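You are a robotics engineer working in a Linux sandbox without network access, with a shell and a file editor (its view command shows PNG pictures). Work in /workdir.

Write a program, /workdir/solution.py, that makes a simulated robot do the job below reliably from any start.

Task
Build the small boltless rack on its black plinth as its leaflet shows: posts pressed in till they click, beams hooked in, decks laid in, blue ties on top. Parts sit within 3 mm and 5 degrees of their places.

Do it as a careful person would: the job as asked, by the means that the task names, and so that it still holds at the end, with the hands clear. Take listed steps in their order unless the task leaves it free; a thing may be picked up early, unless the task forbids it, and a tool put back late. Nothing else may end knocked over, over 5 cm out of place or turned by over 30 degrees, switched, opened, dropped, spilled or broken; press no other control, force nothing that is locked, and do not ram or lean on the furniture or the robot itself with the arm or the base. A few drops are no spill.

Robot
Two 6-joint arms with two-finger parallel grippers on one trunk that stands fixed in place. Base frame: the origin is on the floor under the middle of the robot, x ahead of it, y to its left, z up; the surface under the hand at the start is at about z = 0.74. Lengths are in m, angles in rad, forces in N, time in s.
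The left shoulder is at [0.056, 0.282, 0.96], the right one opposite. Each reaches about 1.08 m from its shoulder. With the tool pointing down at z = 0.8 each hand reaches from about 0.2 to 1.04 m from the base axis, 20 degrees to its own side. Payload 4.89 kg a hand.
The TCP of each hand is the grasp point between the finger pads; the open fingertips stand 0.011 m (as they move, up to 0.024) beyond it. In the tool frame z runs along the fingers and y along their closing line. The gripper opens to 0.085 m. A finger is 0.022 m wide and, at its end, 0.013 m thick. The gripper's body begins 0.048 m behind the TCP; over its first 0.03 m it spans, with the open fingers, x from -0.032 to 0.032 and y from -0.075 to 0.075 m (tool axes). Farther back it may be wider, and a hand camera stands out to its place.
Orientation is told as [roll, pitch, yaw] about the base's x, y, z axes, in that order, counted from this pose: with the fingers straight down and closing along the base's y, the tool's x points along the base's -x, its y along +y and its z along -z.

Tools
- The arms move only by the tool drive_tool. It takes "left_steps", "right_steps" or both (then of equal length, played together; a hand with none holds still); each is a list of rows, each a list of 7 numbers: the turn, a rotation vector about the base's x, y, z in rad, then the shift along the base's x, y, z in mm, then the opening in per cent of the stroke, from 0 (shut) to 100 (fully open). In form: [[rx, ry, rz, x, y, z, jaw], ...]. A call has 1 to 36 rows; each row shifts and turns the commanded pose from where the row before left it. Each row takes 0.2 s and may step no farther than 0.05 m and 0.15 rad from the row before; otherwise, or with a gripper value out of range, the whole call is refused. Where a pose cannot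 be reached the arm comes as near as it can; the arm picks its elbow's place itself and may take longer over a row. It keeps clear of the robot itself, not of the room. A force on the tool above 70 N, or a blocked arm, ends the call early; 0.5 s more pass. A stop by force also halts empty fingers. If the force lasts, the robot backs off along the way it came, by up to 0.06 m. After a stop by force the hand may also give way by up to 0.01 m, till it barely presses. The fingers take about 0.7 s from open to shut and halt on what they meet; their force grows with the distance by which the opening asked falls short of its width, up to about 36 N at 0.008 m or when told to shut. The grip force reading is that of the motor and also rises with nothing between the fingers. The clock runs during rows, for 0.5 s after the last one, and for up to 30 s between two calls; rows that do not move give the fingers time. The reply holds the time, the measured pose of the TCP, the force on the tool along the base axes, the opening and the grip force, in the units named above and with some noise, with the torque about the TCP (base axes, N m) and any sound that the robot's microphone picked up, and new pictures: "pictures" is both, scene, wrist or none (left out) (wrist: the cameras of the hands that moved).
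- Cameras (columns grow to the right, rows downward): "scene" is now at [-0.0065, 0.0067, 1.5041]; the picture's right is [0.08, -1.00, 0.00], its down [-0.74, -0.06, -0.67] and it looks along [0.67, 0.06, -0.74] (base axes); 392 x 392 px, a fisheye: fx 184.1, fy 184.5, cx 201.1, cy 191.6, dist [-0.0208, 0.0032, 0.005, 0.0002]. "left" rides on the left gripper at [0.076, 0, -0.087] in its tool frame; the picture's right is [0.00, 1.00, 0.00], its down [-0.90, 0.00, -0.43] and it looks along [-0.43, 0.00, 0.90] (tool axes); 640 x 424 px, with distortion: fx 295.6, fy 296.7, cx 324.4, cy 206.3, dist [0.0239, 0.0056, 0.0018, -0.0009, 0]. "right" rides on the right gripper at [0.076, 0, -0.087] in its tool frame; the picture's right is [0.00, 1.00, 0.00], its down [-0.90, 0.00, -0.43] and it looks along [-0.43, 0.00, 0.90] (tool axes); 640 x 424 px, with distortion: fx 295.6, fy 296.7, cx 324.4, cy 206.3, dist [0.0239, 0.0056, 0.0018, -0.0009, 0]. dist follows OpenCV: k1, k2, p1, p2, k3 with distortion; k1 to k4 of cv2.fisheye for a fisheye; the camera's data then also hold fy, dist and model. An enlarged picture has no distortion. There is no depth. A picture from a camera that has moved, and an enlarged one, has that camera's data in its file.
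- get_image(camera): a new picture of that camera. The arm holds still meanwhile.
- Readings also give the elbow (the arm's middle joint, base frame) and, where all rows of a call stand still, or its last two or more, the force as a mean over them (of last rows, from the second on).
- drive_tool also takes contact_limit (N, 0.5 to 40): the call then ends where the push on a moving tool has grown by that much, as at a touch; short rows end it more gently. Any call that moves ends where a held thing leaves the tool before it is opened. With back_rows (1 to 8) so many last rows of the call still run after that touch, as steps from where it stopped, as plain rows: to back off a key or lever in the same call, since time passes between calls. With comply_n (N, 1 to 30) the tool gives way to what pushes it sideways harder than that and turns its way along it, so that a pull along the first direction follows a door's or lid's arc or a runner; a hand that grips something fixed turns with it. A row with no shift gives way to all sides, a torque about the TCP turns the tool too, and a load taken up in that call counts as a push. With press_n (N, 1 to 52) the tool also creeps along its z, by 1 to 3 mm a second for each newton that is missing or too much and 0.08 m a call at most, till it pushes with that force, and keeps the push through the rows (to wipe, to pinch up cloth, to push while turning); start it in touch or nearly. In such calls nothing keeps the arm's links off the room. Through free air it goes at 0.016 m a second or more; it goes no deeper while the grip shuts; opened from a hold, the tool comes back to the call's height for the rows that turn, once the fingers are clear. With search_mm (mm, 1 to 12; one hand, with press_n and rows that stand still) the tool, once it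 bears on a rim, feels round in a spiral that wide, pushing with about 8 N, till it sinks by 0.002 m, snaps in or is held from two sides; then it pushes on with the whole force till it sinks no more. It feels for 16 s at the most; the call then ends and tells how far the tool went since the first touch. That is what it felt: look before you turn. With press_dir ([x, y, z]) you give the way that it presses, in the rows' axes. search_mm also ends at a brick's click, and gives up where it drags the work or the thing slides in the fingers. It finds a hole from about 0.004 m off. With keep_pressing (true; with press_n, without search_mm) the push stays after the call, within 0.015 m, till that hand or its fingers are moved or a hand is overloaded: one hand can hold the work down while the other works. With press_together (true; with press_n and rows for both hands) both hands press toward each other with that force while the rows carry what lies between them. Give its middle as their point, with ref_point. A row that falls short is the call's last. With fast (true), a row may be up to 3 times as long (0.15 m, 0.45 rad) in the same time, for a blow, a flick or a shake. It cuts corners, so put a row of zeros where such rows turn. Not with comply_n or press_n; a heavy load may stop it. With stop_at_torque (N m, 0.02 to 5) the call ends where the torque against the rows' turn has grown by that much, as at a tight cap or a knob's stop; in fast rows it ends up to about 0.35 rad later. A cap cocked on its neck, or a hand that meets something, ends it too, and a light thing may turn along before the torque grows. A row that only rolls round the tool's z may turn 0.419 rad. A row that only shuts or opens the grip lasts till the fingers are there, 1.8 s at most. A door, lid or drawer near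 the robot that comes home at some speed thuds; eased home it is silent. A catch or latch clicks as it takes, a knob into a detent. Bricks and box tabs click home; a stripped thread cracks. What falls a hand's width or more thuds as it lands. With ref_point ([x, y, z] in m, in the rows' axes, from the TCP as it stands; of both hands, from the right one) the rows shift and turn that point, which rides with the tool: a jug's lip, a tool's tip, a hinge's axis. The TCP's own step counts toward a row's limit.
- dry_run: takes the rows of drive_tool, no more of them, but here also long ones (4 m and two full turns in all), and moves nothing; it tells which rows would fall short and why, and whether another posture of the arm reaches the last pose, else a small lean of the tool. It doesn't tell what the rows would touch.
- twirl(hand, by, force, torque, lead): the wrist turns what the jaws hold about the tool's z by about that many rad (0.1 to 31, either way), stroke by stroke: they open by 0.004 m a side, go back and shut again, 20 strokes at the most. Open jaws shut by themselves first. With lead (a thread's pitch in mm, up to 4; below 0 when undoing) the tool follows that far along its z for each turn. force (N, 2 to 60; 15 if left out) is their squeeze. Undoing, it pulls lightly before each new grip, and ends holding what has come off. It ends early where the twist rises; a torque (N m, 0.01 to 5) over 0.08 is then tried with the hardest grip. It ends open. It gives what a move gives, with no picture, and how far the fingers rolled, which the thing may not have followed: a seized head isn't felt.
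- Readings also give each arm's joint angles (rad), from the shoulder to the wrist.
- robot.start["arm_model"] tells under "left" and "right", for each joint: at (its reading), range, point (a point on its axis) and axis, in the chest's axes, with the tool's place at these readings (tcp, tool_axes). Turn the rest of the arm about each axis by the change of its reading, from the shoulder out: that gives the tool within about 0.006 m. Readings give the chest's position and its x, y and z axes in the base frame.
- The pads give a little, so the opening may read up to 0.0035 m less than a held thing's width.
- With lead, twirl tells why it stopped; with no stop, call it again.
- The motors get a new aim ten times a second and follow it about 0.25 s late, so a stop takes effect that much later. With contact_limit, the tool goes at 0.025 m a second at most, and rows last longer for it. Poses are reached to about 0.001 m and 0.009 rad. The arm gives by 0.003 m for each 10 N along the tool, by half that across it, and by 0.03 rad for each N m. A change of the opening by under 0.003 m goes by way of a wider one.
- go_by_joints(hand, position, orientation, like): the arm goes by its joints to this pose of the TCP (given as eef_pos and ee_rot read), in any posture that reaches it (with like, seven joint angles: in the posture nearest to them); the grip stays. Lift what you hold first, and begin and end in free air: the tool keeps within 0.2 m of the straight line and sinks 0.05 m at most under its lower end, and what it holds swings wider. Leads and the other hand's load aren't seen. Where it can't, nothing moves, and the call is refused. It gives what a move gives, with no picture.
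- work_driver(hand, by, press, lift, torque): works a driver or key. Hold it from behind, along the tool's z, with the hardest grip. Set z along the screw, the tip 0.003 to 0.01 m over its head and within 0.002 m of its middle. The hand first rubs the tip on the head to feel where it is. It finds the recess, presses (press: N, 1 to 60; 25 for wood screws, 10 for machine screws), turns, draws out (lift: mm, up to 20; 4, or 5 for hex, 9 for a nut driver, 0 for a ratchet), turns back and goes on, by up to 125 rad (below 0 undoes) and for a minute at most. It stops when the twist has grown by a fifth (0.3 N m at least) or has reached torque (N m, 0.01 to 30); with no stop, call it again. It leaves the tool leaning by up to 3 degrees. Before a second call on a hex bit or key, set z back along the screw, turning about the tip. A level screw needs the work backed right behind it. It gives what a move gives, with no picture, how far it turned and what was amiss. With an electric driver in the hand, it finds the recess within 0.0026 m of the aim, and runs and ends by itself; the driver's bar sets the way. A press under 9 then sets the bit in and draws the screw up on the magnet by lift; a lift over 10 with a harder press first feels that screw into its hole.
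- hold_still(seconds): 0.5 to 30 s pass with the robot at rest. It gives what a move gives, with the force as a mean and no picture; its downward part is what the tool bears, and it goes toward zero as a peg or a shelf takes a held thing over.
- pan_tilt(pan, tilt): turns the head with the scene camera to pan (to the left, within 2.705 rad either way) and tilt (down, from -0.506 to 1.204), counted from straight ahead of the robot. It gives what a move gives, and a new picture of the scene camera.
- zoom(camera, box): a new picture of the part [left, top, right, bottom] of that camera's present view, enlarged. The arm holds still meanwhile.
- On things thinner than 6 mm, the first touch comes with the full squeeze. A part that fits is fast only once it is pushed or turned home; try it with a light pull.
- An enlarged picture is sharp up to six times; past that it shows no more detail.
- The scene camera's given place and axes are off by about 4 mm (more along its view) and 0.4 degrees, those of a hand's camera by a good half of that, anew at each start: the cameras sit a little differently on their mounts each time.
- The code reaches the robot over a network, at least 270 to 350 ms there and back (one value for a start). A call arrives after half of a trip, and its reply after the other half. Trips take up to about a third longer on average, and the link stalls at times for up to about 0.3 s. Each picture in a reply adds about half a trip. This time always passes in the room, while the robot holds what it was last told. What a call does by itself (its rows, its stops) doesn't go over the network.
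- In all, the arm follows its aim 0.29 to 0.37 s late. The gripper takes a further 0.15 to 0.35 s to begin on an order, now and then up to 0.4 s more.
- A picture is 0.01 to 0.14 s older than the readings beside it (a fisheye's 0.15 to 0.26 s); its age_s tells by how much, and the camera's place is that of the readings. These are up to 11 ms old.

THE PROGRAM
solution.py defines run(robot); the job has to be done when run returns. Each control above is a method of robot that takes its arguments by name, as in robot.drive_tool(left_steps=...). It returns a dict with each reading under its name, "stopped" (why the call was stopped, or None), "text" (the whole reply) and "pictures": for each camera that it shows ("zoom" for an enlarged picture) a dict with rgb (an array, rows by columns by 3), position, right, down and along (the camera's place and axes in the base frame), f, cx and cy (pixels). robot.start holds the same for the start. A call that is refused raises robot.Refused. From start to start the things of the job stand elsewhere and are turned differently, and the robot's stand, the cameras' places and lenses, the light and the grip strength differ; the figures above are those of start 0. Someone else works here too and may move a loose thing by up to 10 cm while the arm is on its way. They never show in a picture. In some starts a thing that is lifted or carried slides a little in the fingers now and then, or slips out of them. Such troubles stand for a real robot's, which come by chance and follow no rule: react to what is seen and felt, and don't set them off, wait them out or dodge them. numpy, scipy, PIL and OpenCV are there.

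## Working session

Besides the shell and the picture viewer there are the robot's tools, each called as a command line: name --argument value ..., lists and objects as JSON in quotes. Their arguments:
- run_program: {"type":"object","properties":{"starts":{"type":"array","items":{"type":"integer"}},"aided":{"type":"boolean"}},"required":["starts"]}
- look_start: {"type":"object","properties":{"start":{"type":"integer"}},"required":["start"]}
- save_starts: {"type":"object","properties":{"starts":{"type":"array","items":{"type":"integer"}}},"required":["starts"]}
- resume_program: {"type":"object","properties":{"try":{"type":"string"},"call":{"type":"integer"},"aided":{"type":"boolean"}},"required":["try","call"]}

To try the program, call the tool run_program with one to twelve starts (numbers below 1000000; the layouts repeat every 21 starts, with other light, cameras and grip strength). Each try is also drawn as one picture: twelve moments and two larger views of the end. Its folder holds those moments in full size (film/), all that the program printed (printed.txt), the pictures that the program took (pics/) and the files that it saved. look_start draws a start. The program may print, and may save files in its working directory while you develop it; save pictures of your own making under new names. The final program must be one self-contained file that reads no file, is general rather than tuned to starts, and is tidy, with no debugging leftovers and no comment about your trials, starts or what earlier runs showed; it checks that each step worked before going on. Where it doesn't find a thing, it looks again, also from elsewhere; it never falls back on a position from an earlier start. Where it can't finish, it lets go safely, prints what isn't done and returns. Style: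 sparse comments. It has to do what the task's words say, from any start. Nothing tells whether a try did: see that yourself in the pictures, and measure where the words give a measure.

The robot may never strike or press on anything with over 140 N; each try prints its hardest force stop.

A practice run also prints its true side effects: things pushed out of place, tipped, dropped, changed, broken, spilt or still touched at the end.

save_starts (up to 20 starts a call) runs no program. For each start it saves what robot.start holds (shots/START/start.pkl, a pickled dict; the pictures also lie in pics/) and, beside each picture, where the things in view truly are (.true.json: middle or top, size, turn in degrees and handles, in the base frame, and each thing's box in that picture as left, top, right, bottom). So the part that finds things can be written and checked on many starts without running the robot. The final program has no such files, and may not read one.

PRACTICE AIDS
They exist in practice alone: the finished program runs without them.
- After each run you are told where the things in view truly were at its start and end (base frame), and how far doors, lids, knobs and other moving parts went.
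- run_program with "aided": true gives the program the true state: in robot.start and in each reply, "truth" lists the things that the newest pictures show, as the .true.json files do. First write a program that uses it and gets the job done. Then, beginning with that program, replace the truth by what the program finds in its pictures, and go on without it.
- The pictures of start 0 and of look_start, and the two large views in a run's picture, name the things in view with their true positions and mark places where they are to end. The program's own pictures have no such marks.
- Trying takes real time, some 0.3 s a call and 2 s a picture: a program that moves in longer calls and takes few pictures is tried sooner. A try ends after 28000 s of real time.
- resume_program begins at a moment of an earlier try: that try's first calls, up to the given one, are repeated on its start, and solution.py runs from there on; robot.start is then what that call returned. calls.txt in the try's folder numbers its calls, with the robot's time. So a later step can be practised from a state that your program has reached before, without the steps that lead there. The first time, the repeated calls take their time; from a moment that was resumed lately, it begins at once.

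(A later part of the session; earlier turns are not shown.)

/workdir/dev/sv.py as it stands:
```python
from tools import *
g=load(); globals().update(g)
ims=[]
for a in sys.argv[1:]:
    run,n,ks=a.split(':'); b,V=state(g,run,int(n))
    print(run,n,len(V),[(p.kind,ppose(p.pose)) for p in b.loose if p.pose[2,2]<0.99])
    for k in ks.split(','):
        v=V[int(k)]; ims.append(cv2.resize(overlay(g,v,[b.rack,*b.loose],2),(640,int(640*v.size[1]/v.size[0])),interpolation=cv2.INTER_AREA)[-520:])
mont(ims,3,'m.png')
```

run_program --starts '[105,106,107,109]' --aided true

```text
start 105: the program ran to its end; ended at 2842 s after 1033 calls; force stops 0; side effects: none; picture: runs/026_start105/film.png
truly, at the start (base frame, m): rack plinth middle [0.898, -0.072, 0.759], turned -93.0 degrees; rack beam middle [0.654, -0.085, 0.761], turned -90.0 degrees; rack beam middle [0.691, -0.085, 0.761], turned -90.0 degrees; rack deck middle [0.7, -0.325, 0.757], turned -84.0 degrees; rack beam middle [0.728, -0.085, 0.761], turned -90.0 degrees; rack beam middle [0.765, -0.085, 0.761], turned -90.0 degrees; rack deck middle [0.899, -0.308, 0.757], turned -4.0 degrees; end tie middle [0.674, 0.18, 0.75], turned -6.0 degrees; end tie middle [0.753, 0.123, 0.75], turned 13.0 degrees; rack post middle [1.021, 0.044, 0.842], turned -97.0 degrees; rack post middle [0.86, 0.163, 0.85], turned -116.0 degrees; rack post middle [1.043, 0.107, 0.842], turned -161.0 degrees; rack post middle [0.883, 0.22, 0.85], turned -25.0 degrees
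truly, at the end (base frame, m): rack plinth middle [0.898, -0.073, 0.759], turned -93.0 degrees; rack beam middle [0.846, -0.07, 0.85], turned -93.0 degrees; rack beam middle [0.949, -0.075, 0.85], turned -93.0 degrees; rack deck middle [0.897, -0.073, 0.943], turned -93.0 degrees; rack beam middle [0.846, -0.07, 0.92], turned 87.0 degrees; rack beam middle [0.95, -0.076, 0.92], turned 87.0 degrees; rack deck middle [0.898, -0.073, 0.873], turned -93.0 degrees; end tie middle [0.892, -0.182, 0.96], turned -93.0 degrees; end tie middle [0.903, 0.037, 0.96], turned 87.0 degrees; rack post middle [0.84, -0.18, 0.859], turned -93.0 degrees; rack post middle [0.944, -0.185, 0.859], turned -93.0 degrees; rack post middle [0.851, 0.04, 0.859], turned 87.0 degrees; rack post middle [0.955, 0.035, 0.859], turned -93.0 degrees
Setback: the post slipped out of the fingers
Setback: the fingers missed the post
Setback: the fingers missed the post
Setback: something is in the way to the post
Setback: the post slipped out of the fingers
Setback: the post slipped out of the fingers
Setback: the fingers missed the post
Setback: the post slipped out of the fingers
Setback: the post is not where it was
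Setback: the post slipped out of the fingers
Setback: the post is not where it was
Setback: the post is not where it was
Setback: the post is not where it was
Setback: the post is not where it was
Setback: the beam slipped out of the fingers
Setback: the tie slipped out of the fingers
The rack is built.

start 106: the program crashed; ended at 2728 s after 885 calls; force stops 0; side effects: cr beam01 on the floor; picture: runs/026_start106/film.png
truly, at the start (base frame, m): rack plinth middle [0.916, -0.188, 0.759], turned -85.0 degrees; rack beam middle [0.621, -0.285, 0.753], turned -88.0 degrees; rack beam middle [0.753, -0.358, 0.753], turned -6.0 degrees; rack deck middle [0.749, -0.474, 0.757], turned 180.0 degrees; rack beam middle [0.728, -0.185, 0.761], turned -90.0 degrees; rack beam middle [0.765, -0.185, 0.761], turned -90.0 degrees; rack deck middle [0.933, -0.45, 0.757], turned -92.0 degrees; end tie middle [0.682, 0.083, 0.75], turned 4.0 degrees; end tie middle [0.773, 0.024, 0.75], turned -12.0 degrees; rack post middle [1.036, -0.019, 0.842], turned -99.0 degrees; rack post middle [0.703, -0.042, 0.842], turned 45.0 degrees; rack post middle [0.866, 0.072, 0.85], turned 41.0 degrees
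truly, at the end (base frame, m): rack plinth middle [0.916, -0.188, 0.759], turned -85.0 degrees; rack beam middle [0.968, -0.183, 0.85], turned -85.0 degrees; rack deck middle [0.917, -0.188, 0.873], turned 95.0 degrees; rack beam middle [0.968, -0.183, 0.92], turned -85.0 degrees; rack beam middle [0.865, -0.192, 0.85], turned -85.0 degrees; rack deck middle [0.933, -0.45, 0.757], turned -92.0 degrees; end tie middle [0.671, 0.09, 0.75], turned -3.0 degrees; end tie middle [0.769, 0.008, 0.75], turned -10.0 degrees; rack post middle [0.958, -0.073, 0.859], turned -84.0 degrees; rack post middle [0.978, -0.293, 0.859], turned 96.0 degrees; rack post middle [0.874, -0.302, 0.859], turned 95.0 degrees; rack post middle [0.854, -0.083, 0.859], turned -84.0 degrees; counter rack leaflet middle [1.13, -0.341, 0.873], turned -85.0 degrees; lip balm box middle [1.215, -0.035, 0.779], turned -92.0 degrees
Setback: the post slipped out of the fingers
Setback: the post slipped out of the fingers
Setback: something is in the way to the post
Setback: something is in the way to the post
Setback: the post slipped out of the fingers
Setback: the beam slipped out of the fingers
Setback: the beam slipped out of the fingers
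Setback: the beam slipped out of the fingers
Setback: no loose beam is to be seen
Setback: no way to bring a beam to its place
Setback: the beam is not where it was
Setback: the beam is not where it was
Setback: the beam is not where it was
Setback: no way to bring a beam to its place
Setback: no way to bring a beam to its place
stuck: no way to bring a beam to its place

start 107: the program ran to its end; ended at 2166 s after 665 calls; force stops 0; side effects: none; picture: runs/026_start107/film.png
truly, at the start (base frame, m): rack plinth middle [0.894, -0.173, 0.759], turned -77.0 degrees; rack beam middle [0.654, -0.185, 0.761], turned -90.0 degrees; rack beam middle [0.691, -0.185, 0.761], turned -90.0 degrees; rack deck middle [0.708, -0.436, 0.757], turned -168.0 degrees; rack beam middle [0.728, -0.185, 0.761], turned -90.0 degrees; rack beam middle [0.765, -0.185, 0.761], turned -90.0 degrees; rack deck middle [0.881, -0.431, 0.757], turned -91.0 degrees; end tie middle [0.683, 0.004, 0.75], turned 81.0 degrees; end tie middle [0.717, 0.148, 0.75], turned -85.0 degrees; rack post middle [0.876, 0.07, 0.85], turned 149.0 degrees; rack post middle [0.991, 0.146, 0.842], turned 129.0 degrees; rack post middle [0.663, 0.092, 0.842], turned -148.0 degrees; rack post middle [0.767, 0.085, 0.842], turned 38.0 degrees
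truly, at the end (base frame, m): rack plinth middle [0.894, -0.173, 0.759], turned -77.0 degrees; rack beam middle [0.654, -0.185, 0.761], turned -90.0 degrees; rack beam middle [0.691, -0.185, 0.761], turned -90.0 degrees; rack deck middle [0.92, -0.166, 0.806], turned -79.0 degrees; rack beam middle [0.843, -0.185, 0.85], turned -77.0 degrees; rack beam middle [0.945, -0.161, 0.852], turned -77.0 degrees; rack deck middle [0.792, -0.468, 0.758], turned -91.0 degrees; end tie middle [0.683, 0.004, 0.75], turned 81.0 degrees; end tie middle [0.717, 0.148, 0.75], turned -85.0 degrees; rack post middle [0.92, -0.054, 0.859], turned 103.0 degrees; rack post middle [0.969, -0.269, 0.859], turned 103.0 degrees; rack post middle [0.867, -0.292, 0.859], turned -78.0 degrees; rack post middle [0.819, -0.077, 0.859], turned 102.0 degrees
right hand was stopped: stopped in row 6 (right hand): the force on the tool changed by as much as was asked; the commanded pose now lies on the row's line, as far along as the tool got
Setback: the right hand was stopped: stopped in row 7 (right hand): the force on the tool changed by as much as was asked; the commanded pose now lies on the row's line, as far along as the tool got
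Setback: the right hand was stopped: stopped in row 6 (right hand): the force on the tool changed by as much as was asked; the commanded pose now lies on the row's line, as far along as the tool got
Setback: the right hand was stopped: stopped in row 6 (right hand): the force on the tool changed by as much as was asked; the commanded pose now lies on the row's line, as far along as the tool got
Setback: the right hand was stopped: stopped in row 3 (right hand): the force on the tool changed by as much as was asked; the commanded pose now lies on the row's line, as far along as the tool got
Setback: the right hand was stopped: stopped in row 5 (right hand): the force on the tool changed by as much as was asked; the commanded pose now lies on the row's line, as far along as the tool got
Setback: the right hand was stopped: stopped in row 6 (right hand): the force on the tool changed by as much as was asked; the commanded pose now lies on the row's line, as far along as the tool got
Setback: the deck is not where it was
Setback: the right hand was stopped: stopped in row 5 (right hand): the force on the tool changed by as much as was asked; the commanded pose now lies on the row's line, as far along as the tool got
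Setback: the right hand was stopped: stopped in row 5 (right hand): the force on the tool changed by as much as was asked; the commanded pose now lies on the row's line, as far along as the tool got
Setback: the right hand was stopped: stopped in row 5 (right hand): the force on the tool changed by as much as was asked; the commanded pose now lies on the row's line, as far along as the tool got
Setback: the right hand was stopped: stopped in row 7 (right hand): the force on the tool changed by as much as was asked; the commanded pose now lies on the row's line, as far along as the tool got
Setback: the right hand was stopped: stopped in row 6 (right hand): the force on the tool changed by as much as was asked; the commanded pose now lies on the row's line, as far along as the tool got
Not done: lower deck, upper far beam, upper near beam, upper deck, left tie, right tie

start 109: the program crashed; ended at 3611 s after 1088 calls; force stops 0; side effects: cr beam11 on the floor; cr post3 was dropped, not set down; cr beam11 was dropped, not set down; cr beam10 was dropped, not set down; picture: runs/026_start109/film.png
truly, at the start (base frame, m): rack plinth middle [0.89, -0.135, 0.759], turned -90.0 degrees; rack beam middle [0.597, -0.093, 0.745], turned 94.0 degrees; rack beam middle [0.691, -0.135, 0.761], turned -90.0 degrees; rack deck middle [0.708, -0.375, 0.757], turned 53.0 degrees; rack beam middle [0.728, -0.135, 0.761], turned -90.0 degrees; rack beam middle [0.996, -0.113, 0.753], turned -89.0 degrees; rack deck middle [0.89, -0.39, 0.757], turned -92.0 degrees; end tie middle [0.67, 0.115, 0.75], turned 3.0 degrees; end tie middle [0.74, 0.115, 0.75], turned -2.0 degrees; rack post middle [0.625, 0.074, 0.842], turned -118.0 degrees; rack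 post middle [0.888, 0.12, 0.85], turned 108.0 degrees; rack post middle [0.901, 0.232, 0.842], turned -146.0 degrees; rack post middle [0.799, 0.057, 0.842], turned -37.0 degrees
truly, at the end (base frame, m): rack plinth middle [0.89, -0.135, 0.759], turned -90.0 degrees; rack beam middle [0.942, -0.136, 0.85], turned -90.0 degrees; rack beam middle [0.838, -0.136, 0.85], turned 90.0 degrees; rack deck middle [0.89, -0.136, 0.873], turned 90.0 degrees; rack beam middle [0.942, -0.135, 0.92], turned 90.0 degrees; rack deck middle [0.89, -0.39, 0.757], turned -92.0 degrees; end tie middle [0.67, 0.115, 0.75], turned 3.0 degrees; end tie middle [0.74, 0.115, 0.75], turned -2.0 degrees; rack post middle [0.942, -0.245, 0.859], turned -90.0 degrees; rack post middle [0.942, -0.025, 0.859], turned 89.0 degrees; rack post middle [0.838, -0.025, 0.859], turned -90.0 degrees; rack post middle [0.838, -0.245, 0.859], turned 90.0 degrees; counter rack leaflet middle [1.114, -0.285, 0.873], turned -90.0 degrees
Setback: the post slipped out of the fingers
Setback: the beam slipped out of the fingers
Setback: the post slipped out of the fingers
Setback: the post slipped out of the fingers
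Setback: the post slipped out of the fingers
Setback: the beam slipped out of the fingers
Setback: the beam slipped out of the fingers
Setback: the beam slipped out of the fingers
Setback: no free way for the left arm
Setback: the beam slipped out of the fingers
Setback: no way to bring a beam to its place
Setback: no way to bring a beam to its place
Setback: the beam is not where it was
Setback: no way to bring a beam to its place
Setback: the beam is not where it was
Setback: no way to bring a beam to its place
Setback: no way to bring a beam to its place
Setback: the beam is not where it was
Setback: the beam is not where it was
Setback: the beam is not where it was
Setback: no way to bring a beam to its place
Setback: no way to bring a beam to its place
too long
```

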